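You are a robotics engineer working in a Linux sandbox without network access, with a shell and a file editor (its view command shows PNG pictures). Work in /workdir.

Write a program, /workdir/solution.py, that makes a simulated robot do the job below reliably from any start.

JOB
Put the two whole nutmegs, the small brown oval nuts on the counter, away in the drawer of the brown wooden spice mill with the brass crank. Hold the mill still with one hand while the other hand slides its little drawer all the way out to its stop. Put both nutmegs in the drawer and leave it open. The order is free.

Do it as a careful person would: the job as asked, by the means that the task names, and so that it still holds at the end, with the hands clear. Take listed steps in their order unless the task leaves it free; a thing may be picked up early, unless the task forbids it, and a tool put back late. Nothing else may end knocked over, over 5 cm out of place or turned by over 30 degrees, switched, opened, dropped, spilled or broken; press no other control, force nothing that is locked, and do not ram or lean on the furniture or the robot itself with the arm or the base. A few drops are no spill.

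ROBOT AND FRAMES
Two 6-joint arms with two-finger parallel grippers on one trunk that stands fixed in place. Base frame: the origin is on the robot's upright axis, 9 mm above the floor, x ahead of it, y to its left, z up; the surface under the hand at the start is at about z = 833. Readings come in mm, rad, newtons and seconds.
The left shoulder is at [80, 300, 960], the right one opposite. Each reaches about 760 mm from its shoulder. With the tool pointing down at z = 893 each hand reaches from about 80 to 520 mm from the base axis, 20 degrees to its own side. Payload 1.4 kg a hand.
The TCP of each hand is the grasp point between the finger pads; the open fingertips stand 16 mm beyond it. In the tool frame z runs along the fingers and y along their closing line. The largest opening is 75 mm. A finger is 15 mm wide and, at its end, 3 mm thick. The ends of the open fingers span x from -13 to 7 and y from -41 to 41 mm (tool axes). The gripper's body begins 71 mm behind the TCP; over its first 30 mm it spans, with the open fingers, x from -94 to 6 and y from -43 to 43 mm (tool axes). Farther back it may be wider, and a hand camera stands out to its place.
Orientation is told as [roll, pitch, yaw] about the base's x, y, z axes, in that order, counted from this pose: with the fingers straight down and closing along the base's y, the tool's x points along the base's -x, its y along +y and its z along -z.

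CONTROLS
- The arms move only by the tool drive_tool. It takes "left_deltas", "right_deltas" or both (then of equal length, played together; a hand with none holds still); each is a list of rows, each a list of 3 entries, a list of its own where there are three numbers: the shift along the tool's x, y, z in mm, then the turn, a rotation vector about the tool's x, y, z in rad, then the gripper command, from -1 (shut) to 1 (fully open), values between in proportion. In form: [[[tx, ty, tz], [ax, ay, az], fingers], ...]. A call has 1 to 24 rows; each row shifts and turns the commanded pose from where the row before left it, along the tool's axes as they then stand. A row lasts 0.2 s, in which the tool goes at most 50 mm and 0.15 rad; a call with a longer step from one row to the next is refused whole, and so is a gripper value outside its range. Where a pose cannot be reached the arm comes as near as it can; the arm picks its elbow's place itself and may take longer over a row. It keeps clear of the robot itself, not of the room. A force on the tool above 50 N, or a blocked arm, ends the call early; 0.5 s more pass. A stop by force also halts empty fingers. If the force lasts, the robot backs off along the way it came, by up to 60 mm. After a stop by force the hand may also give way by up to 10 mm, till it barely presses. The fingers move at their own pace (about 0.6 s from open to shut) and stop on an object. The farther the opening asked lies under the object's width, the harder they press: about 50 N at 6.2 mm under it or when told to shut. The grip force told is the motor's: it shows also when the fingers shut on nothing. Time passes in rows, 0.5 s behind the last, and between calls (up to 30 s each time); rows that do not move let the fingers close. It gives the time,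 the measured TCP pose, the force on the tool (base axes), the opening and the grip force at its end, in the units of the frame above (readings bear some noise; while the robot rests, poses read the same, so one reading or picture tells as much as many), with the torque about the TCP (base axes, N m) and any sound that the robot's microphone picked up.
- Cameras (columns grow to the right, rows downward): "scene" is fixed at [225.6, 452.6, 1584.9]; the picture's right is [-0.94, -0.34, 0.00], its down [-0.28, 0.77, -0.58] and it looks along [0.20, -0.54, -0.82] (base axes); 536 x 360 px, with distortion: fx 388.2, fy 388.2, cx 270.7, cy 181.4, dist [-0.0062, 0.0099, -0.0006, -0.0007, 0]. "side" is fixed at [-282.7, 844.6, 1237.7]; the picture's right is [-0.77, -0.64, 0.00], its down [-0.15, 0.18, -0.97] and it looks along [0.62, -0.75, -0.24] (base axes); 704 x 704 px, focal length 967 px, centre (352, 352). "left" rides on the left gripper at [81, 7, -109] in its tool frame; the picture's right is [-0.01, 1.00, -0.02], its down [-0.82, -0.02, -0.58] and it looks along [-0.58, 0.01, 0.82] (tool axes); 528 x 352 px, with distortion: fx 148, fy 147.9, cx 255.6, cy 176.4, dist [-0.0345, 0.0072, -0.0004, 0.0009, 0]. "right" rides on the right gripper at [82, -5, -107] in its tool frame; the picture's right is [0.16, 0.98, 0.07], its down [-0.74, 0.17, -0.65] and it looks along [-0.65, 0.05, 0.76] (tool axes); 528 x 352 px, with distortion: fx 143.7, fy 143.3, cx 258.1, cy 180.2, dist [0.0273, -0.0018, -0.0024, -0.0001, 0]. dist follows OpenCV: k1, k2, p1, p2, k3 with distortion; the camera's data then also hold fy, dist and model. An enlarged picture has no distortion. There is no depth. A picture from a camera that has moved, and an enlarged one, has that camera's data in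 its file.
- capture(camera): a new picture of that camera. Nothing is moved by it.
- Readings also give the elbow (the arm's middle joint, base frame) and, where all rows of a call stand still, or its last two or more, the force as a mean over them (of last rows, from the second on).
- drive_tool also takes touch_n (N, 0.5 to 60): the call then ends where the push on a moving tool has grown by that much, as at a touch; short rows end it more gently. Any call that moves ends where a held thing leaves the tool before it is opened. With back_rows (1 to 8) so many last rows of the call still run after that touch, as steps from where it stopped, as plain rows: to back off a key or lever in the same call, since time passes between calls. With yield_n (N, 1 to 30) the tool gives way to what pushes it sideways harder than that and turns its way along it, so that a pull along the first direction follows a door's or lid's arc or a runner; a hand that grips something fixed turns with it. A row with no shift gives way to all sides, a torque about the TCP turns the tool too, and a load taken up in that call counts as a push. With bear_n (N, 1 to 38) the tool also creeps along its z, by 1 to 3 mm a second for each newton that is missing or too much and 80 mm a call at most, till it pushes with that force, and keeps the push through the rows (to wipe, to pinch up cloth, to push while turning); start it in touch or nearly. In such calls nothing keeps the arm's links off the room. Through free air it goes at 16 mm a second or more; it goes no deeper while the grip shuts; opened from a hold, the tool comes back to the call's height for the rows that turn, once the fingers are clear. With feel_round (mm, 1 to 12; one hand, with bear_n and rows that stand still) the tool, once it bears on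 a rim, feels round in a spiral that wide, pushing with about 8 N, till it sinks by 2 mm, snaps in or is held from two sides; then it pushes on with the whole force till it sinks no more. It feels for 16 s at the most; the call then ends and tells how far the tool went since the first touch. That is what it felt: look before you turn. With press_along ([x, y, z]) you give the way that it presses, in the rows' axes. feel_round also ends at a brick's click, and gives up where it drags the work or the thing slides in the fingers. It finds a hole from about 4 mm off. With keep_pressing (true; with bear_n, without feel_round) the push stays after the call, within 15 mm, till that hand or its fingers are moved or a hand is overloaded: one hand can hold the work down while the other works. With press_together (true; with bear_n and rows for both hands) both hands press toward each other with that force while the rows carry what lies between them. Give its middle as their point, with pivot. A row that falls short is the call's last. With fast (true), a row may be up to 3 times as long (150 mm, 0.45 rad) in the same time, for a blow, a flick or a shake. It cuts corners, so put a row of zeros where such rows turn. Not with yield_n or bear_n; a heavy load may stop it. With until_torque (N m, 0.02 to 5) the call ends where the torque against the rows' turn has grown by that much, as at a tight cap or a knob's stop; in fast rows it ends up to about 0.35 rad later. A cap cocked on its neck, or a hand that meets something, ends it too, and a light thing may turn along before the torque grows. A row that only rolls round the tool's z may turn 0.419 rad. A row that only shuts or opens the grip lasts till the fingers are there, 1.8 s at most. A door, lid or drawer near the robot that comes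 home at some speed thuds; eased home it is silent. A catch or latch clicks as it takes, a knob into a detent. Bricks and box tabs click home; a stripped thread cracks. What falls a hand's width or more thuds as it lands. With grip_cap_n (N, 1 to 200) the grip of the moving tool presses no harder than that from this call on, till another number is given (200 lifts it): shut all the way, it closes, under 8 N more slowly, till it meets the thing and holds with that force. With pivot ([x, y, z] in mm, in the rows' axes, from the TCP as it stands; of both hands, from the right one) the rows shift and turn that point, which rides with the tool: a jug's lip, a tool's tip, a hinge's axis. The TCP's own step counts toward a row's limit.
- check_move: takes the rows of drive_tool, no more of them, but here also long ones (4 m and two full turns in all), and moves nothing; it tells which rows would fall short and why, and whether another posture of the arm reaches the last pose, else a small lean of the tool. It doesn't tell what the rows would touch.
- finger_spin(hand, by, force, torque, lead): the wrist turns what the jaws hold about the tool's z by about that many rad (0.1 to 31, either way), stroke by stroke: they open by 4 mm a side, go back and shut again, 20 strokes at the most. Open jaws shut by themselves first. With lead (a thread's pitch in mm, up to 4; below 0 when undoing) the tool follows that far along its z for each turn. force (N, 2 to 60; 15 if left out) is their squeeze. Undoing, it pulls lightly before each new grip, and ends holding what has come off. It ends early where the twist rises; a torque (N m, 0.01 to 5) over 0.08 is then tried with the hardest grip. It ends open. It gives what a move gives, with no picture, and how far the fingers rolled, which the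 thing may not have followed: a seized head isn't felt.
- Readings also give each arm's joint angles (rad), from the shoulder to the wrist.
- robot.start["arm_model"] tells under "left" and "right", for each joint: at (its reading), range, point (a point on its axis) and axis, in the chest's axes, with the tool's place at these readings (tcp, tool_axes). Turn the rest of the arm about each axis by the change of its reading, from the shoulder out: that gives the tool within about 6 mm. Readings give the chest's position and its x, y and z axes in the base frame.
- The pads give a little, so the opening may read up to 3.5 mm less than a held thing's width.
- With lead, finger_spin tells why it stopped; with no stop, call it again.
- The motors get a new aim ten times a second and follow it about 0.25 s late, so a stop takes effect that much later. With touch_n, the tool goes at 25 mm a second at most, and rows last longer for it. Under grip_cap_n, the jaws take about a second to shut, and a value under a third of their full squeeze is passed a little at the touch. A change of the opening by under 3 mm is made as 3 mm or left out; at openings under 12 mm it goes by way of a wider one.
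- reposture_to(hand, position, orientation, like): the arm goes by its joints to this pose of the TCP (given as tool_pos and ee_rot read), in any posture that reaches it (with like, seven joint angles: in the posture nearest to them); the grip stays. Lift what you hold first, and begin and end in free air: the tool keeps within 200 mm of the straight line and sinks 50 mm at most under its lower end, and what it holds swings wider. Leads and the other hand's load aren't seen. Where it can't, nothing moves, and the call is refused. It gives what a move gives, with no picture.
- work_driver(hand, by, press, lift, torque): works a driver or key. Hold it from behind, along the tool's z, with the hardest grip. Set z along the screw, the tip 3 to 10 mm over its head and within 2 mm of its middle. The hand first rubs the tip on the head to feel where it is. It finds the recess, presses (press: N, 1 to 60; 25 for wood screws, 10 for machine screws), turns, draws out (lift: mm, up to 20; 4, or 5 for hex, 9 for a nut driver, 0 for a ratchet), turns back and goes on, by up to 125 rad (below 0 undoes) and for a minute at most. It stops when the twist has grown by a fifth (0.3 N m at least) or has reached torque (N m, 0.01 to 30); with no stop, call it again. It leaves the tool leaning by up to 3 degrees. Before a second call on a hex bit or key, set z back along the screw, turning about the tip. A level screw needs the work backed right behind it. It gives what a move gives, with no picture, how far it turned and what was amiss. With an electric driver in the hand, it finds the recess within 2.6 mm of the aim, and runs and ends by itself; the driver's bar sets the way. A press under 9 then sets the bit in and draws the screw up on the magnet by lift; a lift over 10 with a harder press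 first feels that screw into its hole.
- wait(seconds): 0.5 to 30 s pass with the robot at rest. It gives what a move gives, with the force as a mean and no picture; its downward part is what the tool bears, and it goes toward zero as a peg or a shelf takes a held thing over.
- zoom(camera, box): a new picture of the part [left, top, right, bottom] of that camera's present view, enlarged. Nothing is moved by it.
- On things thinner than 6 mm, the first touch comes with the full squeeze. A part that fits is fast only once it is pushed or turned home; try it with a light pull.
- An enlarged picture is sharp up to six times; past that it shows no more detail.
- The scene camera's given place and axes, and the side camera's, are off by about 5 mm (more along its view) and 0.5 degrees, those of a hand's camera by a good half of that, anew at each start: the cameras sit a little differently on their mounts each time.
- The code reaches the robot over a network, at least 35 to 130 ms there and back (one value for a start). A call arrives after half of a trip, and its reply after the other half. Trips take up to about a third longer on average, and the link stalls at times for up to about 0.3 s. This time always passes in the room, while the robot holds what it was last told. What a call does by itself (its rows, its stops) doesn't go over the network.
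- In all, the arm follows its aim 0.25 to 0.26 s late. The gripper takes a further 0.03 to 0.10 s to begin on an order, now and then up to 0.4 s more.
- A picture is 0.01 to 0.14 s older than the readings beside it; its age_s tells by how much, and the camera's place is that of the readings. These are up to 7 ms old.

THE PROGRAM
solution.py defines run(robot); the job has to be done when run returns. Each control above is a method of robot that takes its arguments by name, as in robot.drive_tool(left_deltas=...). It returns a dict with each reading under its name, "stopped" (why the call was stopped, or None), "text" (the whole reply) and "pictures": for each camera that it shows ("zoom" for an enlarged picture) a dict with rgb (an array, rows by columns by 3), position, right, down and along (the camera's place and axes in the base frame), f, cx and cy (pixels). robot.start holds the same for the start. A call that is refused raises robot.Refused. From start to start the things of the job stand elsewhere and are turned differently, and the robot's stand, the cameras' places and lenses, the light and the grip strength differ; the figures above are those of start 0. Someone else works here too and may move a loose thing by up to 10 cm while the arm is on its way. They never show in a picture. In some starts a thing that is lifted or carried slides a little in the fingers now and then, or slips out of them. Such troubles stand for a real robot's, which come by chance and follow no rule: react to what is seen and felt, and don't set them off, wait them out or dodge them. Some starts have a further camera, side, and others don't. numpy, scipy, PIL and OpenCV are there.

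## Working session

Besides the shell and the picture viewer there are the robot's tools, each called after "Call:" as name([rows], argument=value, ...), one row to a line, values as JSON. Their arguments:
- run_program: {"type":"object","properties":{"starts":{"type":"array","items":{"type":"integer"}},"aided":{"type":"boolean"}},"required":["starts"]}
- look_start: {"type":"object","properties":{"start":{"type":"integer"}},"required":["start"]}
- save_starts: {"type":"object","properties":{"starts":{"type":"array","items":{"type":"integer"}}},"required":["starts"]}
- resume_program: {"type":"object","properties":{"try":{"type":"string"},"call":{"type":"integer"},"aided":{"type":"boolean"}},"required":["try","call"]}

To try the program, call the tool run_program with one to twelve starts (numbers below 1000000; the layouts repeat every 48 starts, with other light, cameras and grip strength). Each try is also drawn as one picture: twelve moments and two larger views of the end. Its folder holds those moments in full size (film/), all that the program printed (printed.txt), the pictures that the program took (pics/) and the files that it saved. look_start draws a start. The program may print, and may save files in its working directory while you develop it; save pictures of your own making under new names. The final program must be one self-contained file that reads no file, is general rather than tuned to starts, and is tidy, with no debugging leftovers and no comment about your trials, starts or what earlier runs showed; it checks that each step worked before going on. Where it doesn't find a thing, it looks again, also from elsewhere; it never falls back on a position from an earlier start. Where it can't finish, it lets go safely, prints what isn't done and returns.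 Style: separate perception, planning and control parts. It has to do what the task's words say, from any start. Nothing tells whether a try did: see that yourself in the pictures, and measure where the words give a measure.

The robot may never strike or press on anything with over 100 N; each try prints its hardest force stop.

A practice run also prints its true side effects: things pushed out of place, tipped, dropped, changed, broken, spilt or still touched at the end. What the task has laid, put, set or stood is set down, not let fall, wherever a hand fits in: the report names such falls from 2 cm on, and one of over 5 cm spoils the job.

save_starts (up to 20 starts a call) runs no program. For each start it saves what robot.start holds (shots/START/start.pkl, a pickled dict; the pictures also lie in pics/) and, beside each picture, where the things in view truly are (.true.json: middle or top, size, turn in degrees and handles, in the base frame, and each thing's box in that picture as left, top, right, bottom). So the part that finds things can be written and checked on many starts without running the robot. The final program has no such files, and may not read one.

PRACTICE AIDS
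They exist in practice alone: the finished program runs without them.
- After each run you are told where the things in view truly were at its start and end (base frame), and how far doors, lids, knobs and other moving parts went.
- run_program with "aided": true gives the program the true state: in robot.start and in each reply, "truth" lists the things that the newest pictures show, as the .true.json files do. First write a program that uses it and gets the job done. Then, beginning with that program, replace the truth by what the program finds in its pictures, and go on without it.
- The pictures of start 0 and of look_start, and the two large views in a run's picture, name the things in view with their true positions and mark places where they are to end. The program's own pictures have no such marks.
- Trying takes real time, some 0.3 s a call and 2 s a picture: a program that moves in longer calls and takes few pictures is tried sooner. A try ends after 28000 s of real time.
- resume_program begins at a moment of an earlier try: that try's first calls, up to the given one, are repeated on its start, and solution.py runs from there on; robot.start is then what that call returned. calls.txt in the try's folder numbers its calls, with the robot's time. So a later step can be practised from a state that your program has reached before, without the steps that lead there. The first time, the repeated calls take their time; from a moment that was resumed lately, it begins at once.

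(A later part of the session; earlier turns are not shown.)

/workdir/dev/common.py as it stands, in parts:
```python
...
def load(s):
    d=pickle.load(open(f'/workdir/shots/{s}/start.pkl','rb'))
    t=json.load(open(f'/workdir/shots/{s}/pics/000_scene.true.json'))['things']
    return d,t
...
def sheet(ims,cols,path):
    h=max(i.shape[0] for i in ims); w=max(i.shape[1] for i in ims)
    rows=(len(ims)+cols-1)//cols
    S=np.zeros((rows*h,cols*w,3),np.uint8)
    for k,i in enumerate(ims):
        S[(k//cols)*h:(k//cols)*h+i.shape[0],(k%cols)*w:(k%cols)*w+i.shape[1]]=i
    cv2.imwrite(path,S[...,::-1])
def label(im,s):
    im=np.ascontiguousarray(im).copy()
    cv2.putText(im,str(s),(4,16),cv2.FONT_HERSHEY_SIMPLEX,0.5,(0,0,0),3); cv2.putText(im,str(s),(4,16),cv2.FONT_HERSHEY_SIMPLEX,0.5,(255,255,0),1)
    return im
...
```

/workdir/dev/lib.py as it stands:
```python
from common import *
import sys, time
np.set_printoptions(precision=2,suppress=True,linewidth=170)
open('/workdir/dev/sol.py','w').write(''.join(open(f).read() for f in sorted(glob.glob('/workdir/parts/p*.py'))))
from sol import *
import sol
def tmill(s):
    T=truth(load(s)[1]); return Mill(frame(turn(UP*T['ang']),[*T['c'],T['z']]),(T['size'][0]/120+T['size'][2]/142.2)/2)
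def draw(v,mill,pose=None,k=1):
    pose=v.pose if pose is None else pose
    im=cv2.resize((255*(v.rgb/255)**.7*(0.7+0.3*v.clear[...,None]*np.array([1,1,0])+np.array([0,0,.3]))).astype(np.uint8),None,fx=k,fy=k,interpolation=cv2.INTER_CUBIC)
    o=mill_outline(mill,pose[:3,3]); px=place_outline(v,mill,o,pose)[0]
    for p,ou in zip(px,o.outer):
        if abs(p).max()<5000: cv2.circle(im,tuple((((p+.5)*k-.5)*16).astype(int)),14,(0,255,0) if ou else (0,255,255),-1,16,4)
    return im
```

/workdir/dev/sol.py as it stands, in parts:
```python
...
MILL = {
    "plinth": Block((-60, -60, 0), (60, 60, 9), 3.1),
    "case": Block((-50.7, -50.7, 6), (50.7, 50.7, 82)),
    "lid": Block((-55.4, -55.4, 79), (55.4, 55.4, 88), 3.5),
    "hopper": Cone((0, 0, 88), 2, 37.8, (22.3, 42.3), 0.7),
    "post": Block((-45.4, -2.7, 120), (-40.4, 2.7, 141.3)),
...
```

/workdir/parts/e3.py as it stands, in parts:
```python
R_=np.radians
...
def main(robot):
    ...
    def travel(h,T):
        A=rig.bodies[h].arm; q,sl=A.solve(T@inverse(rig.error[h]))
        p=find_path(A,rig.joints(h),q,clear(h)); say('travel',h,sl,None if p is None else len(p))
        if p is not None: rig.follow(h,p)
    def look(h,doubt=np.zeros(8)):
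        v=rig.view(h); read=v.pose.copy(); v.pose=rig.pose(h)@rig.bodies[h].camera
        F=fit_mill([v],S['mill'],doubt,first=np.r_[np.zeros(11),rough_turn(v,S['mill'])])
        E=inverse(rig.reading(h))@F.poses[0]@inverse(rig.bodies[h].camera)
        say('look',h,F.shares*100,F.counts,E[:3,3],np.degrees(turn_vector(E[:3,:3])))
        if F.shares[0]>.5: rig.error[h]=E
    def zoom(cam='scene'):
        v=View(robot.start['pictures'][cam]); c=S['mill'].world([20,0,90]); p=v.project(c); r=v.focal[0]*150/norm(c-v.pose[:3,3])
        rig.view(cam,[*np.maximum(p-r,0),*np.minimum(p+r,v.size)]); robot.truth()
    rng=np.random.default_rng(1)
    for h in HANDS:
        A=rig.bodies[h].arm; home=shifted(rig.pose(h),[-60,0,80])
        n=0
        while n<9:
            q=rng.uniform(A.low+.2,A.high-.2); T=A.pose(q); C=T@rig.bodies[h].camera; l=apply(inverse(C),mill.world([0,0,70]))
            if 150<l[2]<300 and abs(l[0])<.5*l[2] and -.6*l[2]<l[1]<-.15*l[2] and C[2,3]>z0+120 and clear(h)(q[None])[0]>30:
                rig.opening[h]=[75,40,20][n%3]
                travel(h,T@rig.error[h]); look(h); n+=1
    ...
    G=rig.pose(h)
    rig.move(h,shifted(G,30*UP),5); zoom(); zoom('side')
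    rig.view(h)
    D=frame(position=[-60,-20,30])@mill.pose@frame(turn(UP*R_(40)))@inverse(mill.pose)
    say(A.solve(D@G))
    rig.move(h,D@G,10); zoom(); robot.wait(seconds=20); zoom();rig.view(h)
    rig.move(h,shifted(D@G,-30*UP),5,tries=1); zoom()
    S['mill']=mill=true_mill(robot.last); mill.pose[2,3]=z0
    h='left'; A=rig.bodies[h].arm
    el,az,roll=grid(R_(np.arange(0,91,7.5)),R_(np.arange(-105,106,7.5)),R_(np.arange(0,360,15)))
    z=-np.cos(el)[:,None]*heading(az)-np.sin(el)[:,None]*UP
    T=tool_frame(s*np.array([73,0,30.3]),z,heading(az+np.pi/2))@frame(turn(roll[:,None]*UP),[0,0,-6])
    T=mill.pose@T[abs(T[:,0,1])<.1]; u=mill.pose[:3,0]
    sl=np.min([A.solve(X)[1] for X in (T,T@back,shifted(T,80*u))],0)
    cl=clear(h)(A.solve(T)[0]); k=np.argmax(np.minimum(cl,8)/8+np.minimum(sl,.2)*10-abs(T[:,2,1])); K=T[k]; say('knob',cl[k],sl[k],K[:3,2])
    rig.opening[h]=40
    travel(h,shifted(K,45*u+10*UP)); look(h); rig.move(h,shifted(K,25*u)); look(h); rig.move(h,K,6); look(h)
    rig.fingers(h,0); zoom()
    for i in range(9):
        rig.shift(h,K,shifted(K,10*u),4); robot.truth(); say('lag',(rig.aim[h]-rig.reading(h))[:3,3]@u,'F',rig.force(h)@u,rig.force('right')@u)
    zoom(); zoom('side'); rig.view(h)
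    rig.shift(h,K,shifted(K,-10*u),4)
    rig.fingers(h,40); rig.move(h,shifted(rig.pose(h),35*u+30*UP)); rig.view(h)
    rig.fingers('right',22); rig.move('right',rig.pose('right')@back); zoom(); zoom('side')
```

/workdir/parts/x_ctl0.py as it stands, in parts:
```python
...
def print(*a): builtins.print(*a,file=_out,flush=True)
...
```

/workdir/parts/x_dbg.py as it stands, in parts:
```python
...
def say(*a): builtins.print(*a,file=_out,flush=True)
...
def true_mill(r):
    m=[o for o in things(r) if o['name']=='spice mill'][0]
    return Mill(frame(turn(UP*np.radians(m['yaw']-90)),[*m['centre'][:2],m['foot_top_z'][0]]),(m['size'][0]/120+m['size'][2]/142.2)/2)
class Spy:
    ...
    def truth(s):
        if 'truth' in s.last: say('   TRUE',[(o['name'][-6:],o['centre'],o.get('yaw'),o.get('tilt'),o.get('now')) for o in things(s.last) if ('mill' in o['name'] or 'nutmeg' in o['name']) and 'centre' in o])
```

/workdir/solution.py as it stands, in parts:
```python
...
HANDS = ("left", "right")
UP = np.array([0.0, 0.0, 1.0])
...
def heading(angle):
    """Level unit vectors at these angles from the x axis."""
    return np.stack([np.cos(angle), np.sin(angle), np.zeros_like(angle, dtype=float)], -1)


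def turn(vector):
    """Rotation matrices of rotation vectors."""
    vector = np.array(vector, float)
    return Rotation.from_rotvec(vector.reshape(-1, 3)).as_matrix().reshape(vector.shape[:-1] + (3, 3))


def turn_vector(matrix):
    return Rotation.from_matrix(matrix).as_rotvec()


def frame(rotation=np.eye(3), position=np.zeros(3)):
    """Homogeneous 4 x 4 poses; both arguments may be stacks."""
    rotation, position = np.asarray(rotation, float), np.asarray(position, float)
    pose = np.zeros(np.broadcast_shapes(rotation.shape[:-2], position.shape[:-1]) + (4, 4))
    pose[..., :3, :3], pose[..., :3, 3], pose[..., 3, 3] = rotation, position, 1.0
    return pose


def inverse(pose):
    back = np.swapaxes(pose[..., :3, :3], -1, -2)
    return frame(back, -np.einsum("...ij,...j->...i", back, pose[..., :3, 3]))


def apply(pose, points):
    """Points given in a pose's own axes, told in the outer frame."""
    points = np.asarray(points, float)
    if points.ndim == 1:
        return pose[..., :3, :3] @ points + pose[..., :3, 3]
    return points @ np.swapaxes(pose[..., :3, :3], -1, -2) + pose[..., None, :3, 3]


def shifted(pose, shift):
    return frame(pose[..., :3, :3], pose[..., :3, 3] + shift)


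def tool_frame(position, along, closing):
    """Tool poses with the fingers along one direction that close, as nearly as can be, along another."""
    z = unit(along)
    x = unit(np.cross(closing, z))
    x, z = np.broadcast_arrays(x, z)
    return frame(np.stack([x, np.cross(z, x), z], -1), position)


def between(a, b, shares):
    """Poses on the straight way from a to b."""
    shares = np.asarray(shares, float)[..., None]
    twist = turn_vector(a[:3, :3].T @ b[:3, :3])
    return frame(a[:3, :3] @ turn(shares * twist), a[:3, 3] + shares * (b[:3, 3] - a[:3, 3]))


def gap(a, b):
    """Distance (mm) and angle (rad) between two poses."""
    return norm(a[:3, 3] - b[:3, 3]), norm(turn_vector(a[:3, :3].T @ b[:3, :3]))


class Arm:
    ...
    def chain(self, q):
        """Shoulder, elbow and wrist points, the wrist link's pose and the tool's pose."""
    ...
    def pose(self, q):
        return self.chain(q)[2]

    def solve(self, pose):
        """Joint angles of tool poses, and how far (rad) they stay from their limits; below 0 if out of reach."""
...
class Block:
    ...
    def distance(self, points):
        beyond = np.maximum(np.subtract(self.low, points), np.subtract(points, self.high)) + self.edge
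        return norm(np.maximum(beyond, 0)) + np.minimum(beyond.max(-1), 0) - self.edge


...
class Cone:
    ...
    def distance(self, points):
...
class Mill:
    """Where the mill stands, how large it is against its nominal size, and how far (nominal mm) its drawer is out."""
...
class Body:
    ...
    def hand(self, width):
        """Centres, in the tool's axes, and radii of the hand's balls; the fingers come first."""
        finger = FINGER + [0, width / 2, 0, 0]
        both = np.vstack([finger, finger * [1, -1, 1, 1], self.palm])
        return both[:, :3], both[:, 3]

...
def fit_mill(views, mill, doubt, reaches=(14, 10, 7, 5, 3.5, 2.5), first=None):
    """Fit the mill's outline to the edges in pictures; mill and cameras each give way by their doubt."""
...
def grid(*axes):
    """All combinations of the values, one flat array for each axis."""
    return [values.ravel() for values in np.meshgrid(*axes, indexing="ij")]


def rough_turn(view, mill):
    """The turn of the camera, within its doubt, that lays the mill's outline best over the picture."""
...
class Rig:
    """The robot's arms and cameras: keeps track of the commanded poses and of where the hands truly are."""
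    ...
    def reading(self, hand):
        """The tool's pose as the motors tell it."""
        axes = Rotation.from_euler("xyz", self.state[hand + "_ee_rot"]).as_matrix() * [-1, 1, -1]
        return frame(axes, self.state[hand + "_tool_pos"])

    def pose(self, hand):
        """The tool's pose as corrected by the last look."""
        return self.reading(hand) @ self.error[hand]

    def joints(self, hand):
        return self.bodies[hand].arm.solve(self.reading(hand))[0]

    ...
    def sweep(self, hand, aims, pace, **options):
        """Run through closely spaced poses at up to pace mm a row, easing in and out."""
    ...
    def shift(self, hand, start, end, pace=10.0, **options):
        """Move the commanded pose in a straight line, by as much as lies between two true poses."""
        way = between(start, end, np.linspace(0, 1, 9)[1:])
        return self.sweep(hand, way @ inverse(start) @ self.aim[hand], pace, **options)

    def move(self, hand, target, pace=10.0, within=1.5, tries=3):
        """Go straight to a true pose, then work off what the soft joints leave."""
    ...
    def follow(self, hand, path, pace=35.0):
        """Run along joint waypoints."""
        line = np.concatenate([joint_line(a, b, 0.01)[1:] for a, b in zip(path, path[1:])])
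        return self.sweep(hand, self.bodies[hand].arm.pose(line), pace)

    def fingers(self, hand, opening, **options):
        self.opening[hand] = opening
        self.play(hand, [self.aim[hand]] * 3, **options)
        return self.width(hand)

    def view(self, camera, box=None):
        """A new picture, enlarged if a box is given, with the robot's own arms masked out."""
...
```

```bash
cd /workdir/dev
grep '^look\|^grip\|^knob' ../runs/007_start2/out.txt; sed -n '/^grip/,$p' ../runs/007_start2/out.txt | grep -v 'capture\|zoom\|^look' | sed -e "s/('nutmeg'[^)]*),\? \?//g; s/('drawer', \[[^]]*\], None, None,/(drawer/; s/(' crank', \[[^]]*\], None, None,/(crank/; s/\.0//g" | cut -c1-200; cat > a.py <<'E'
from lib import *
L=pickle.load(open('../runs/007_start2/log.pkl','rb'))
g=lambda i:(255*(i/255.)**0.7).astype(np.uint8)
P=[(k,list(l[2]['pictures'].values())[0]['rgb']) for k,l in enumerate(L) if l[0] in('zoom','capture')]
P=[label(g(cv2.resize(p,None,fx=352/p.shape[0],fy=352/p.shape[0])),k) for k,p in P]
sheet([P[k] for k in (22,23,24,-7,-6,-5,-4,-3,-2)],3,'../pics/z.png')
E
python3 a.py
```

```text
look left [92.6] [225] [ 4.8  8.8 -0.2] [-0.4  2.7  2. ]
look left [89.6] [259] [ 1.5 10.6  0.4] [-0.8  2.9  2.7]
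look left [90.4] [263] [-4.6  8.9  5.7] [-1.4  1.5  3.7]
look left [91.2] [250] [ 0.7 -5.6  8.2] [ 1.7 -1.3  3.9]
look left [91.7] [264] [-4.8  3.4 -3.6] [-0.7  2.   0.2]
look left [92.9] [250] [ 5.1 -5.   8. ] [1.7 0.1 3.5]
look left [89.] [187] [  1.8 -11.3   1.7] [ 1.8 -2.2  1.8]
look left [95.9] [234] [-0.1  5.  -6.1] [0.6 1.8 0.2]
look left [92.6] [199] [6.  5.4 2.9] [0.9 2.7 2.5]
look right [89.7] [217] [ -3.1 -10.    7. ] [ 2.4 -1.5 -2.6]
look right [90.8] [226] [ 4.8 -6.9  5.2] [ 1.7  1.2 -3.3]
look right [92.4] [206] [9.7 6.6 3.3] [-1.1  1.7 -2.5]
look right [93.3] [181] [-0.1 -7.6  2.5] [ 2.4 -0.7  0.3]
look right [88.6] [163] [ 3.  -0.8  5.4] [ 0.2  1.3 -3.6]
look right [92.3] [253] [13.  -1.2  4.6] [ 0.3  2.5 -2.3]
look right [93.1] [229] [4.8 5.4 1.7] [-3.1  0.2  0.6]
look right [74.2] [207] [11.5 -0.8  2.5] [0.2 2.1 1.8]
look right [93.1] [189] [-1.4  0.3  0.7] [1.3 0.2 2.1]
grip [120.   0.] -1 5.183734469257844 0.3108483012293197
look right [91.2] [165] [-3.7 -6.2  4.4] [ 2.8 -1.7 -0.7]
look right [92.] [150] [-2.5 -6.8  5.1] [ 3.  -1.8 -0.9]
look right [96.2] [153] [-2.  -6.7  5. ] [ 3.  -1.6 -0.9]
look right [94.8] [147] [ -1.2 -10.9   3.7] [ 3.9  0.5 -7.1]
knob -0.02067553494990282 0.8817965968374267 [ 0.2 -0.8 -0.6]
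look left [70.2] [59] [8.6 3.4 1. ] [-0.4  1.   1.6]
look left [76.9] [60] [ 9.9  5.1 -0.3] [0. 1. 2.]
look left [57.] [45] [11.2  6.2 -0.5] [0.5 0.9 2.5]
grip [120.   0.] -1 5.183734469257844 0.3108483012293197
travel right 0.3108483012293197 2
   #42 r n14 t97 [ 454.2  -84.  1030.2] F [-4.9 -3.7 -3.4] w 23.2 0 
   #44 r n4 t99 [ 467.1  -72.8 1025.9] F [-2.  -1.2 -0.8] w 23.2 0 
   #45 r n1 t99 [ 466.   -71.3 1025.7] F [ 1.  -0.4  3.2] w 23.2 0 
   #46 r n1 t100 [ 465.4  -73.4 1023.6] F [4.7 2.3 2. ] w 23.2 0 
   #48 r n8 t103 [ 479.   -72.7 1000. ] F [-0.5 -0.1  1.5] w 23.2 0 
   #49 r n1 t103 [480.5 -72.2 995. ] F [-0.4 -0.4  1.8] w 23.2 0 
1.1188158696858297
   TRUE [('e mill', [517, -65, 935], 164, 0, None), (drawer 0), (crank 0)]
   #52 r n3 t105 [484.5 -70.7 997.5] F [1.4 1.5 1.2] w 4.8 56 
   TRUE [('e mill', [523, -68, 937], 158, 2, None), (drawer 0.1), (crank 0.1)]
   #55 r n9 t108 [ 479.5  -73.8 1001.2] F [-3.3 -1.7 -9.5] w 4.8 56 
   TRUE [('e mill', [515, -72, 938], 158, 3, None), (drawer 0.1), (crank 0.1)]
   TRUE [('e mill', [515, -72, 938], 158, 3, None), (drawer 0.1), (crank 0.1)]
(array([ 0.3,  0.3,  1.2,  1.3, -0.3,  0.8]), array(0.5))
   #59 r n17 t112 [ 433.7 -124.4 1006.7] F [ -4.1  -1.  -11.8] w 4.8 56 
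   TRUE [('e mill', [453, -103, 943], -166, 8, None), (drawer 0), (crank 0.1)]
   #61 wait {'seconds': 20}
   TRUE [('e mill', [453, -103, 943], -166, 7, None), (drawer 0), (crank 0.1)]
   #64 r n7 t135 [ 431.9 -119.9 1001. ] F [ 4.2  0.  -3.1] w 4.8 56 
   TRUE [('e mill', [455, -97, 939], -164, 3, None), (drawer 0), (crank 0.1)]
knob -02067553494990282 0.8817965968374267 [ 0.2 -0.8 -0.6]
travel left 0.9287371172529943 2
   #66 l n14 t138 [424.4  24.2 911.7] F [0.5 0.4 1.8] w 39.6 0 
   #68 l n5 t140 [420.6  -0.1 903.1] F [-2.6  2.2 -0.5] w 39.6 0 
   #69 l n1 t141 [422.9  -1.3 903.9] F [-3.5  2.5 -0.4] w 39.6 0 
   #70 l n1 t142 [424.3  -2.3 904.9] F [-2.2  2.8 -0.2] w 39.6 0 
   #72 l n7 t144 [431.4 -28.9 907.3] F [-3.8  2.  -0.8] w 39.6 0 
   #73 l n1 t145 [430.9 -29.5 907.1] F [-1.2  1.6  0.8] w 39.6 0 
   #74 l n1 t145 [430.6 -29.3 906.6] F [0.1 0.  1.5] w 39.6 0 
   #76 l n3 t147 [430.  -29.9 906.4] F [ 0.3 -0.2  1.9] w 19.6 57 
   TRUE [('e mill', [456, -96, 939], -164, 3, None), (drawer -0), (crank 0.1)]
   #78 l n5 t148 [430.8 -25.8 906.3] F [ 3.7 -4.4  0.1] w 19.6 57 
   TRUE [('e mill', [456, -97, 939], -164, 3, None), (drawer 2), (crank 0.1)]
lag 7.642706808145847 F -5.2494096786514985 -0.8276058773352316
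   #79 l n5 t150 [428.3 -15.9 906.2] F [ 1.4 -2.5  1.3] w 19.6 56 
   TRUE [('e mill', [456, -96, 939], -164, 3, None), (drawer 12), (crank 0.1)]
lag 7.437122628814085 F -2.789046537989595 -1.2262393284435265
   #80 l n5 t152 [425.4  -5.6 906.3] F [ 3.1 -3.   0.7] w 19.6 56 
   TRUE [('e mill', [456, -96, 939], -164, 3, None), (drawer 22.3), (crank 0.1)]
lag 6.736778828780184 F -3.7382608908476525 -0.5250985958207682
   #81 l n5 t153 [422.6   4.  906. ] F [ 4.3 -2.5  0.7] w 19.6 57 
   TRUE [('e mill', [456, -96, 939], -164, 3, None), (drawer 32.4), (crank 0.1)]
lag 6.7368819514848255 F -3.5883948698588912 -1608569149533273
   #82 l n5 t155 [420.2  13.1 906.1] F [ 3.  -4.2 -0.2] w 19.6 57 
   TRUE [('e mill', [456, -96, 939], -164, 3, None), (drawer 41.6), (crank 0.1)]
lag 7.3278708644854005 F -4.864211190391935 -0.7859133690205641
   #83 l n5 t156 [417.6  23.1 905.8] F [ 3.5 -3.   0.1] w 19.6 57 
   TRUE [('e mill', [456, -96, 939], -164, 3, None), (drawer 51.4), (crank 0.1)]
lag 6.9985967799781 F -3.848515833174452 -0.27841259535394003
   #84 l n5 t158 [415.   32.5 905.7] F [ 3.5 -3.8 -0.3] w 19.6 56 
   TRUE [('e mill', [456, -96, 939], -164, 3, None), (drawer 61.2), (crank 0.1)]
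lag 7.246079713033772 F -4.617525189925106 0.17465451703351959
   #85 l n5 t159 [412.8  40.2 907. ] F [ 4.7 -4.7 -0.4] w 19.6 57 
   TRUE [('e mill', [455, -94, 939], -164, 3, None), (drawer 66.1), (crank 0.1)]
lag 9.23796247151139 F -5.813425543249992 0.2856032692445544
   #86 l n5 t161 [410.   47.4 909.4] F [ 3.  -4.6 -1. ] w 19.6 56 
   TRUE [('e mill', [452, -88, 940], -164, 3, None), (drawer 66.1), (crank 0.1)]
lag 11.54509366446797 F -5.248715868767262 0.43685691000178584
   TRUE [('e mill', [452, -88, 940], -164, 3, None), (drawer 66.1), (crank 0.1)]
   TRUE [('e mill', [452, -88, 940], -164, 3, None), (drawer 66.1), (crank 0.1)]
   #90 l n5 t163 [409.   45.3 909. ] F [-2.9  1.1 -0.6] w 19.6 57 
   #91 l n3 t164 [406.6  47.5 906.5] F [-2.6  1.2 -0.6] w 40.4 0 
   #92 l n7 t166 [399.   81.8 928. ] F [ 2.7 -1.1 -0.2] w 40.4 0 
   #93 l n1 t167 [397.1  81.8 933.7] F [ 0.  -1.5 -1.1] w 40.4 0 
   #94 l n1 t168 [396.5  81.6 935.7] F [ 2.1 -0.6 -1.8] w 40.4 0 
   #96 r n3 t169 [ 427.2 -109.3 1007.5] F [ 1.5 -0.6 -3.9] w 22.4 2 
   #97 r n8 t171 [ 422.3 -117.8 1072. ] F [ 0.3  1.2 -2.7] w 22 0 
   TRUE [('e mill', [451, -85, 935], -163, 0, None), (drawer 66), (crank -2.1)]
   TRUE [('e mill', [451, -85, 935], -163, 0, None), (drawer 66), (crank -2.1)]
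```

View /workdir/pics/z.png

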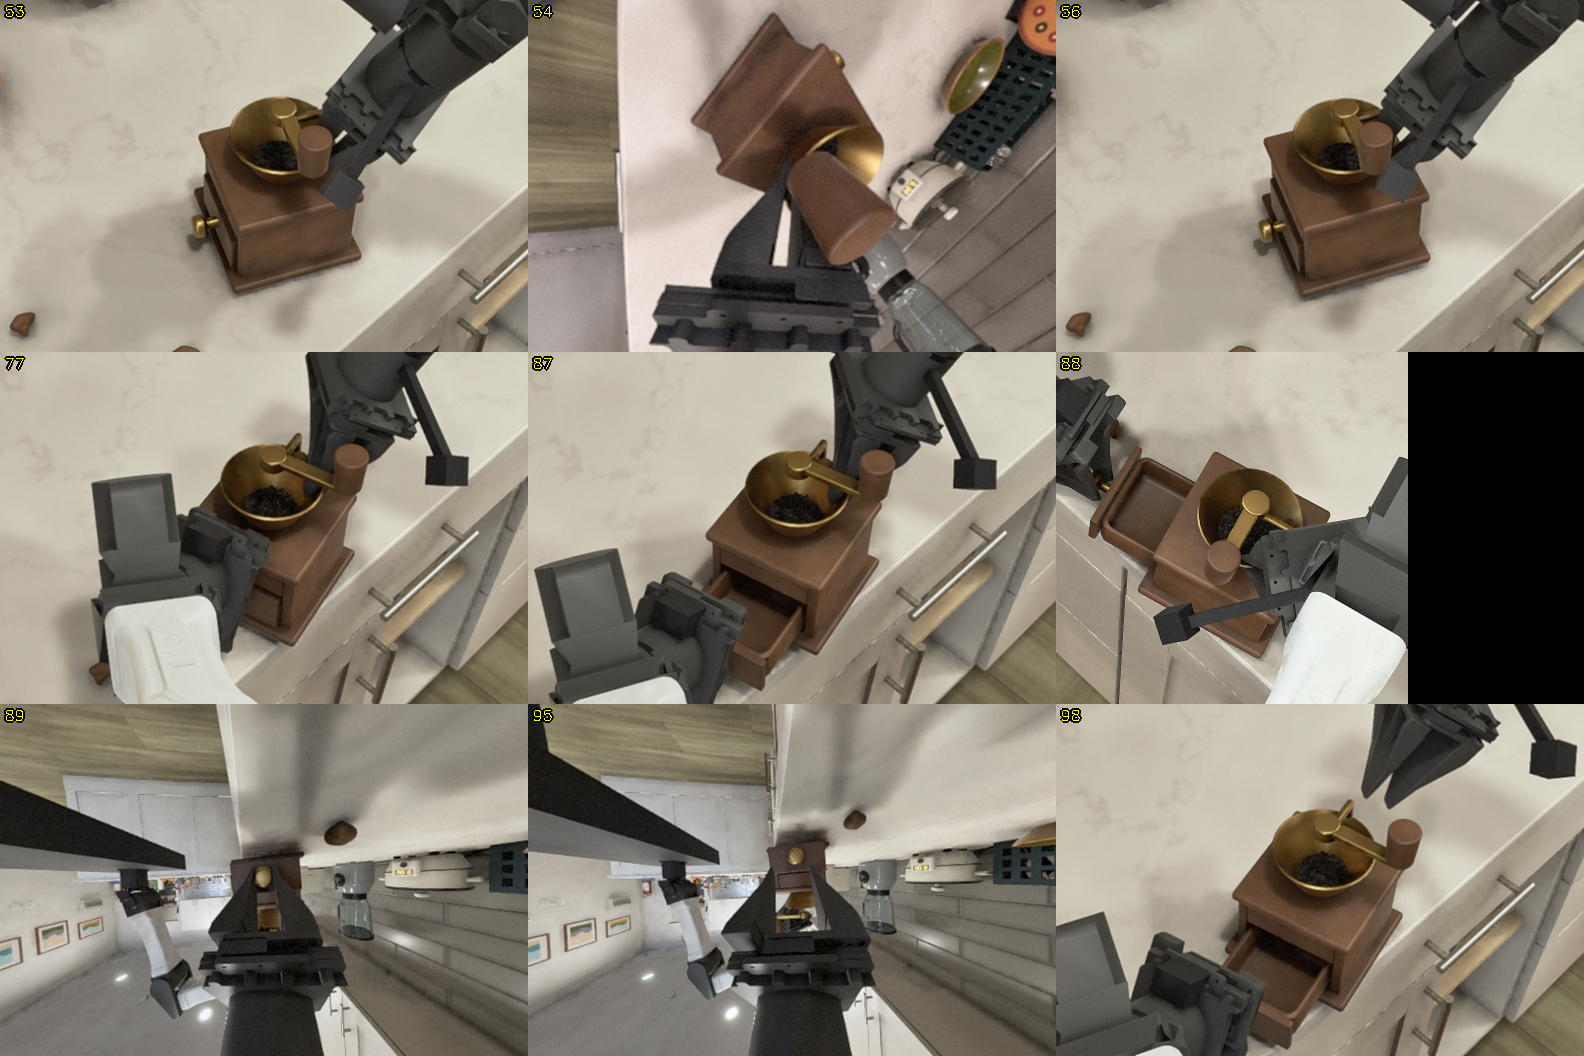

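```bash
cd /workdir/dev
cat > a.py <<'E'
from lib import *
L=pickle.load(open('../runs/007_start2/log.pkl','rb'))
class RB: start=L[0][2]
rig=Rig(RB); import re
E=[l for l in open('../runs/007_start2/out.txt') if l.startswith('look')]
D={h:[] for h in HANDS}; i=0
for n,kw,R in L:
    if n=='drive_tool': rig.state=R
    if n=='capture' and i<21:
        h=kw['camera']; a=[np.array(x.split(),float) for x in re.findall(r'\[([^]]*)\]',E[i])]; i+=1
        D[h].append((rig.joints(h),frame(turn(np.radians(a[3])),a[2])))
for h in HANDS:
    A=rig.bodies[h].arm; q=np.array([d[0] for d in D[h]]); Et=np.array([d[1] for d in D[h]])
    for mode in (0,1,2):
        def res(x,full=False):
            j,w,T=A.chain(q); m=apply(T,[-44,0,-110.]); a=heading(q[:,0])
            lev=np.stack([np.sum((m-j[:,k])*a,-1) for k in range(3)],-1)/400
            dq=np.tile(x[:6],(len(q),1))
            if mode>1: dq[:,1:4]+=lev*x[12:15]
            P=inverse(T)@A.pose(q+dq)
            if mode: P=P@frame(turn(x[9:12]),x[6:9])
            d=inverse(P)@Et; r=np.c_[d[:,:3,3],np.degrees(turn_vector(d[:,:3,:3]))]
            return r if full else np.r_[(r/[1,1,1,.3,.3,.3]).ravel(),x/np.r_[[.04]*6,[4]*3,[.006]*3,[.02]*3]]
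        x=least_squares(res,np.zeros(15)).x
        print(h,mode,np.degrees(x[:6]),x[6:9],np.degrees(x[9:]),'rms',np.sqrt((res(x,1)**2).mean(0)))
E
python3 a.py
cd ..; python3 - <<'E'
s=open('parts/e3.py').read()
a=s.index("    rng=np.random"); 
s=s[:a]+'''    h='left'; A=rig.bodies[h].arm
    rig.move(h,shifted(rig.pose(h),[-30,-40,110]),25,tries=1)
    rig.follow(h,[rig.joints(h),np.array([0.2,-0.2,1.2,1.2,0,0])])
    def inhand(tag):
        v=rig.view(h); v.pose=rig.pose(h)@rig.bodies[h].camera; m=Mill(rig.pose(h)@S['rel'],s); v.doubt=np.array([20,20,20,.1,.1,.1])
        F=fit_mill([v],m,np.zeros(8),first=np.r_[np.zeros(11),rough_turn(v,m)])
        rel=rig.bodies[h].camera@inverse(F.poses[0])@m.pose; d=rel@inverse(S['rel0']); S['rel']=rel
        say('inhand',tag,F.shares*100,d[:3,3],np.degrees(turn_vector(d[:3,:3])),'sag',(rig.aim[h]-rig.reading(h))[:3,3],np.degrees(gap(rig.aim[h],rig.reading(h))[1])); robot.truth()
    def carry(M,n=3):
        for i in range(n): rig.shift(h,rig.pose(h),M@inverse(S['rel']),6)
    for want,depth in ((0,12),(40,10),(60,8)):
        az,lean,flip=grid(R_(np.arange(-180,180,7.5)),R_([-want,want]),[1,-1])
        r=heading(az); t=np.cross(UP,r); a=R_(28)
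        down=-np.cos(a)*UP-np.sin(a)*r; n=np.cos(a)*r-np.sin(a)*UP
        T=mill.pose@tool_frame(s*(41.5*r+125.8*UP)+depth*down,np.cos(lean)[:,None]*down+np.sin(lean)[:,None]*t,flip[:,None]*n)@frame(position=[8,0,0])
        back=frame(position=[0,0,-55])
        c,rad=rig.bodies[h].hand(22)
        cl=np.min([(mill.distance(apply(T@frame(position=[0,0,-k]),c),('hopper',))-rad).min(-1) for k in (0,15,30)],0)
        cl2=np.min([(mill.distance(apply(shifted(T,-k*down@mill.pose[:3,:3].T),c))-rad).min(-1) for k in (0,15,30)],0)
        sl=np.min([A.solve(X)[1] for X in (T,T@back,shifted(T,70*UP))],0)
        k=np.argmax(np.minimum(cl,5)/5+np.minimum(cl2,2)/3+np.minimum(sl,.15)*10); say('grip',np.degrees([az[k],lean[k]]),flip[k],cl[k],cl2[k],sl[k]); G=T[k]; out=-mill.pose[:3,:3]@down[k]
        rig.opening[h]=22
        travel(h,shifted(G,65*out)); look(h); rig.move(h,shifted(G,45*out)); look(h)
        rig.move(h,G,6); look(h); S['rel']=S['rel0']=inverse(rig.pose(h))@mill.pose; aim=rig.aim[h]
        rig.fingers(h,0); inhand('gripped')
        carry(shifted(mill.pose,20*UP)); inhand('lifted'); zoom()
        carry(shifted(mill.pose,20*UP),2); inhand('level')
        robot.wait(seconds=25); inhand('waited')
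        carry(shifted(mill.pose,3*UP),1); inhand('low')
        rig.shift(h,G,shifted(G,-(rig.aim[h]-rig.reading(h))[:3,3]),5); inhand('down')
        rig.sweep(h,between(rig.aim[h],rig.reading(h),[.5,1]),4); inhand('relaxed')
        rig.fingers(h,22); rig.move(h,shifted(rig.pose(h),60*out),tries=1); zoom()
        S['mill']=mill=true_mill(robot.last)
'''
open('parts/e4.py','w').write(s)
E
cat parts/p*.py parts/x_dbg.py parts/e4.py > solution.py
```

```text
left 0 [ 1.28  0.4  -0.15  1.73  2.47  2.1 ] [0. 0. 0.] [0. 0. 0. 0. 0. 0.] rms [2.07 1.77 1.28 0.28 0.55 0.19]
left 1 [1.34 0.29 0.05 1.76 2.6  2.1 ] [-2.19 -1.23 -0.52] [-0.16 -0.05  0.05  0.    0.    0.  ] rms [1.12 1.15 1.16 0.27 0.5  0.2 ]
left 2 [ 1.34  0.38 -0.58  1.47  2.61  2.12] [-2.29 -1.16 -0.63] [-0.18 -0.05  0.05 -0.08  0.8   0.99] rms [1.16 0.91 1.15 0.27 0.47 0.19]
right 0 [-0.22  1.   -0.85  2.71  0.69 -0.7 ] [0. 0. 0.] [0. 0. 0. 0. 0. 0.] rms [2.63 3.17 2.28 0.38 0.29 0.26]
right 1 [-0.26  0.81 -1.04  3.07  0.68 -0.74] [2.16 0.76 2.72] [ 0.12 -0.2  -0.02  0.    0.    0.  ] rms [2.   2.81 1.19 0.36 0.19 0.26]
right 2 [-0.24  1.77 -3.18  3.09  0.69 -0.66] [1.78 0.36 2.45] [ 0.13 -0.26 -0.02 -0.77  2.33  0.47] rms [1.45 1.57 1.09 0.39 0.28 0.36]
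```

Call:
run_program(starts=[14], aided=true)

```text
start 14: the program ran to its end; ended at 196 s after 90 calls; force stops 0; side effects: none; picture: runs/008_start14/film.png
truly, at the start (base frame, mm): spice mill middle [300.0, 711.0, 1061.0], turned 14.0 degrees; spice mill drawer middle [305.0, 690.0, 1009.0], slid to 0.0 (shut 0.0, open 74.0); nutmeg middle [48.0, 649.0, 990.0], turned -110.0 degrees; nutmeg middle [175.0, 738.0, 990.0], turned -66.0 degrees
truly, at the end (base frame, mm): spice mill middle [268.0, 697.0, 1061.0], turned 22.0 degrees; spice mill drawer middle [276.0, 677.0, 1009.0], slid to 0.2 (shut 0.0, open 74.0); nutmeg middle [48.0, 649.0, 990.0], turned -110.0 degrees; nutmeg middle [168.0, 739.0, 991.0], turned -74.0 degrees; spice mill crank middle [316.0, 720.0, 1168.0], turned to 3.9 degrees (shut 0.0, open 360.0); box of corn starch middle [-37.0, 848.0, 1061.0], turned -117.0 degrees; bottle of tonic water middle [-104.0, 615.0, 1104.0], turned -55.0 degrees; rice cooker cook button middle [275.0, 1064.0, 1015.0], slid to -0.0 (shut 0.0, open 2.0); clay dish middle [27.0, 1041.0, 995.0], turned 97.0 degrees; rice cooker lid middle [280.0, 1157.0, 1108.0], turned -3.0 degrees; rice cooker middle [280.0, 1156.0, 1036.0], turned -3.0 degrees
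truly, parts that move: spice mill drawer slides from 0 (shut) to 74 (open) mm: 0 at the start, 0 to 0.3 on the way, 0.2 at the end; spice mill crank turns from 0 (shut) to 360 (open) degrees: 0 at the start, 0 to 3.9 on the way, 3.9 at the end; open-bay cabinet drawer slides from 0 (shut) to 552 (open) mm: 0 at the start, 0 to 0 on the way, 0 at the end; rice cooker cook button slides from 0 (shut) to 2 (open) mm: -0 at the start, -0 to -0 on the way, -0 at the end
```

```bash
cd /workdir/dev
cat > show.sh <<'E'
sed -e "s/('nutmeg'[^)]*),\? \?//g; s/('drawer', \[[^]]*\], None, None,/(drawer/; s/(' crank', \[[^]]*\], None, None,/(crank/; s/\.0\b//g" | cut -c1-200
E
grep -v 'capture\|zoom' ../runs/008_start14/out.txt | grep -v ' w 2[0-9]' | sh show.sh; cat > a.py <<'E'
from lib import *
L=pickle.load(open('../runs/008_start14/log.pkl','rb'))
g=lambda i:(255*(i/255.)**0.7).astype(np.uint8)
P=[(k,list(l[2]['pictures'].values())[0]['rgb']) for k,l in enumerate(L) if l[0] in('zoom',)]
P=[label(g(cv2.resize(p,None,fx=352/p.shape[0],fy=352/p.shape[0])),k) for k,p in P]
sheet(P[::2],3,'../pics/z.png')
E
python3 a.py
```

```text
   #1 l n7 t2 [368.2 259.4 990. ] F [ 3.2  1.  -0.2] w 75 0 
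   #2 l n10 t5 [ 400.8  368.7 1176.1] F [ 4.4 -0.7  5.7] w 75 0 
grip [-45.   0.] 1 12.339789231476647 5.292621900583818 -0.27024599052247966
travel left -0.07693819855069295 None
look left [100.] [35] [ 0.7 -5.6  2.3] [1.3 0.7 1.6]
look left [92.9] [196] [-2.   2.5  2.7] [-0.3  3.   0.8]
look left [96.3] [208] [-3.7  2.8  3.8] [-0.6  3.2  0.6]
   #12 l n3 t28 [ 288.9  674.9 1118.8] F [-0.2  2.3  2.5] w 6.2 57 
inhand gripped [97.] [ 0.1  4.7 -0.2] [-1.2 -0.  -2. ] sag [ 0.  -3.  -2.5] 1.3343482117982015
   TRUE [('e mill', [299, 712, 1061], 15, 0, None), (drawer 0), (crank 0)]
   #14 l n6 t30 [ 288.9  676.6 1121.4] F [ -1.8  -3.  -10.4] w 5.9 56 
   #15 l n5 t32 [ 287.5  676.3 1123.1] F [ 3.5  4.6 -4.1] w 5.9 57 
   #16 l n5 t33 [ 284.1  670.9 1123.9] F [  0.6  -0.2 -11.7] w 6.2 56 
inhand lifted [95.5] [-0.   4.9 -0.2] [ 1.1  0.3 -0.8] sag [ 5.3 -4.8 45.1] 8.600226960783386
   TRUE [('e mill', [294, 707, 1063], 12, 2, None), (drawer 0), (crank 0)]
   TRUE [('e mill', [294, 707, 1063], 12, 2, None), (drawer 0), (crank 0)]
   #19 l n5 t35 [ 285.4  671.  1133.9] F [ -0.2  -0.8 -14.1] w 5.9 57 
   #20 l n2 t36 [ 285.7  671.  1131.5] F [ -1.1  -1.4 -15. ] w 5.9 57 
inhand level [94.6] [-0.   4.8 -0.2] [-0.9  0.7 -1.7] sag [10.6  1.9 57.4] 12.581548147012406
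   TRUE [('e mill', [293, 705, 1069], 15, 5, None), (drawer 0.3), (crank 0.1)]
   #22 wait {'seconds': 25}
inhand waited [95.6] [-0.1  4.6 -0.1] [-1.   0.8 -1.7] sag [10.6  1.9 57.4] 12.581548147012406
   TRUE [('e mill', [293, 705, 1069], 15, 5, None), (drawer 0.2), (crank 0.1)]
   #24 l n5 t64 [ 282.3  663.  1123.4] F [ 1.1  6.2 -2.3] w 5.9 57 
inhand low [96.6] [-0.1  4.6 -0.2] [-1.   0.8 -1.7] sag [16.   9.2 56.1] 13.160423426572516
   TRUE [('e mill', [291, 700, 1063], 15, 1, None), (drawer 0.2), (crank 0.1)]
   #26 l n14 t68 [ 270.7  657.1 1122. ] F [0.1 3.3 8.9] w 7.1 57 
inhand down [95.1] [-0.3  3.5 -0.1] [-7.6  0.6 -4.8] sag [11.6  5.9  1.4] 3.40409285302078
   TRUE [('e mill', [282, 697, 1066], 17, 4, None), (drawer 0.2), (crank 0.1)]
   #28 l n6 t70 [ 269.1  657.4 1122.2] F [-0.6 -0.5 -1.4] w 7.1 57 
inhand relaxed [95.1] [-0.3  3.3 -0.1] [-7.8  0.6 -5. ] sag [ 1.6 -0.3 -0.2] 0.3623702727967353
   TRUE [('e mill', [281, 697, 1066], 18, 4, None), (drawer 0.2), (crank 0.1)]
   TRUE [('e mill', [283, 699, 1061], 17, 0, None), (drawer 0.2), (crank 1.1)]
grip [-120.  -40.] 1 10.187098085864017 5.848863736080434 0.2596063680621348
travel left 0.44816688372563496 None
look left [92.8] [206] [-3.6  3.6  3. ] [-0.2  3.2  1.3]
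look left [90.2] [211] [1.1 4.9 3.4] [2.7 2.3 0.7]
look left [90.3] [205] [1.2 6.4 3.8] [2.7 2.1 0.8]
   #42 l n3 t92 [ 249.6  697.2 1118.3] F [2.7 5.2 4.6] w 5.9 57 
inhand gripped [91.6] [-0.3  4.9  0.1] [3.  0.3 4.5] sag [-4.9 -1.6 -1.3] 1.9975651534304846
   TRUE [('e mill', [286, 693, 1063], 13, 2, None), (drawer 0.2), (crank 1.2)]
   #44 l n6 t94 [ 252.3  699.5 1122.2] F [  0.   -6.4 -12.6] w 5.9 57 
   #45 l n5 t95 [ 248.3  696.1 1126.3] F [  1.4  -3.4 -10.5] w 5.9 56 
   #46 l n5 t97 [ 246.4  695.3 1126.1] F [4.2 7.6 0. ] w 5.9 57 
inhand lifted [90.4] [-0.5  4.9  0.4] [ 3.  -0.4  5.2] sag [-2.3  7.3 39.1] 7.846635129690955
   TRUE [('e mill', [280, 692, 1066], 17, 3, None), (drawer 0.2), (crank 1.2)]
   TRUE [('e mill', [280, 692, 1066], 17, 3, None), (drawer 0.2), (crank 1.2)]
   #49 l n5 t99 [ 241.3  695.9 1127.6] F [  0.6  -1.  -10.3] w 5.9 57 
   #50 l n5 t101 [ 241.7  696.  1128. ] F [ -1.9  -4.9 -14.2] w 5.9 56 
inhand level [89.9] [-0.5  4.7  0.5] [ 2.7 -0.5  5.1] sag [12.3 12.9 61.2] 13.41951774313103
   TRUE [('e mill', [274, 692, 1068], 19, 4, None), (drawer 0.2), (crank 1.2)]
   #52 wait {'seconds': 25}
inhand waited [93.] [-0.5  4.6  0.5] [ 2.7 -0.5  5.1] sag [12.3 12.9 61.2] 13.41951774313103
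   TRUE [('e mill', [274, 692, 1068], 19, 4, None), (drawer 0.2), (crank 1.3)]
   #54 l n5 t128 [ 244.2  700.5 1122.6] F [ 0.9  6.5 -1.3] w 5.9 57 
inhand low [93.4] [-0.4  4.9  0.2] [ 2.8 -0.6  5.1] sag [16.2  9.8 61.1] 13.56971669183944
   TRUE [('e mill', [277, 699, 1063], 19, 1, None), (drawer 0.2), (crank 1.3)]
   #56 l n15 t132 [ 229.7  683.3 1126.5] F [-5.3 -0.4 13.5] w 5.9 57 
inhand down [90.4] [-0.5  4.3  0.3] [ 1.9 -0.2  5.1] sag [14.5 17.2 -3.9] 3.9503660544004275
   TRUE [('e mill', [267, 688, 1074], 19, 8, None), (drawer 0.2), (crank 1.3)]
   #58 l n8 t135 [ 227.9  683.3 1126.8] F [-0.2  1.4  3. ] w 5.9 56 
inhand relaxed [87.7] [-0.3  4.6  0.3] [ 2.3 -0.4  5.2] sag [ 1.8  0.  -0.3] 1.0064620583908697
   TRUE [('e mill', [266, 689, 1074], 20, 8, None), (drawer 0.2), (crank 1.2)]
   TRUE [('e mill', [268, 697, 1061], 22, 0, None), (drawer 0.2), (crank 3.9)]
grip [-150.  -60.] 1 10.426277588429103 3.675975830242569 0.7149060346059533
travel left 0.7678946078923441 None
look left [83.1] [187] [2.8 6.6 1.2] [3.5 2.1 1.5]
look left [88.9] [168] [2.7 5.7 3.4] [5.4 1.7 1.2]
look left [75.1] [127] [3.1 7.  2.3] [5.  2.6 0.9]
   #70 l n3 t152 [ 230.4  723.6 1123.4] F [-0.9  0.4  0.5] w 0 44 
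inhand gripped [71.7] [-18.2  -0.8  -0.7] [ 1.4 -2.4  1.9] sag [ 3.5 -5.2 -9.5] 2.963229463681946
   TRUE [('e mill', [268, 697, 1061], 22, 0, None), (drawer 0.2), (crank 3.9)]
   #72 l n6 t154 [ 227.9  718.1 1127.1] F [-1.9 -5.3 -5.3] w 0 44 
   #73 l n5 t156 [ 228.3  719.5 1129.7] F [-1.7 -1.3 -3.2] w 0 43 
   #74 l n5 t157 [ 228.2  721.9 1135.4] F [-2.7 -0.2 -3.6] w 0 44 
inhand lifted [59.2] [-8.6  0.7  1.8] [ 2.2  2.9 -1. ] sag [ 8.6  0.9 28.8] 5.803310995143076
   TRUE [('e mill', [268, 697, 1061], 22, 0, None), (drawer 0.2), (crank 3.9)]
   TRUE [('e mill', [268, 697, 1061], 22, 0, None), (drawer 0.2), (crank 3.9)]
   #77 l n7 t160 [ 236.8  724.  1176.4] F [-0.6  3.5  3. ] w 0 44 
   #78 l n7 t162 [ 230.7  724.  1158.4] F [-0.7 -4.4 -4.2] w 0 44 
inhand level [55.6] [10.5 12.2  8.8] [ 1.5 12.  -5.5] sag [-0.8  1.7 -2.4] 0.6581760057594181
   TRUE [('e mill', [268, 697, 1061], 22, 0, None), (drawer 0.2), (crank 3.9)]
   #80 wait {'seconds': 25}
inhand waited [55.7] [11.1 12.5  8.9] [ 1.8 12.5 -5.7] sag [-0.8  1.7 -2.4] 0.6581760057594181
   TRUE [('e mill', [268, 697, 1061], 22, 0, None), (drawer 0.2), (crank 3.9)]
   #82 l n8 t190 [ 230.7  725.5 1150.5] F [0.  4.9 2.3] w 0 43 
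inhand low [58.7] [7.1 9.1 7.1] [ 1.1 12.2 -5.8] sag [-0.1 -1.6  4.2] 0.8508432314768417
   TRUE [('e mill', [268, 697, 1061], 22, 0, None), (drawer 0.2), (crank 3.9)]
   #84 l n1 t191 [ 230.4  726.2 1148.7] F [0.7 2.3 1.5] w 0 43 
inhand down [64.2] [6.6 8.2 9.6] [ 1.1 15.5 -6.1] sag [ 0.3 -0.7  1.8] 0.7346550274070929
   TRUE [('e mill', [268, 697, 1061], 22, 0, None), (drawer 0.2), (crank 3.9)]
   #86 l n1 t192 [ 230.3  726.3 1148.7] F [0.6 1.4 1. ] w 0 43 
inhand relaxed [65.9] [6.1 8.1 8.5] [ 1.1 14.4 -6. ] sag [ 0.1 -0.1  0. ] 0.11459155902618184
   TRUE [('e mill', [268, 697, 1061], 22, 0, None), (drawer 0.2), (crank 3.9)]
   TRUE [('e mill', [268, 697, 1061], 22, 0, None), (drawer 0.2), (crank 3.9)]
```

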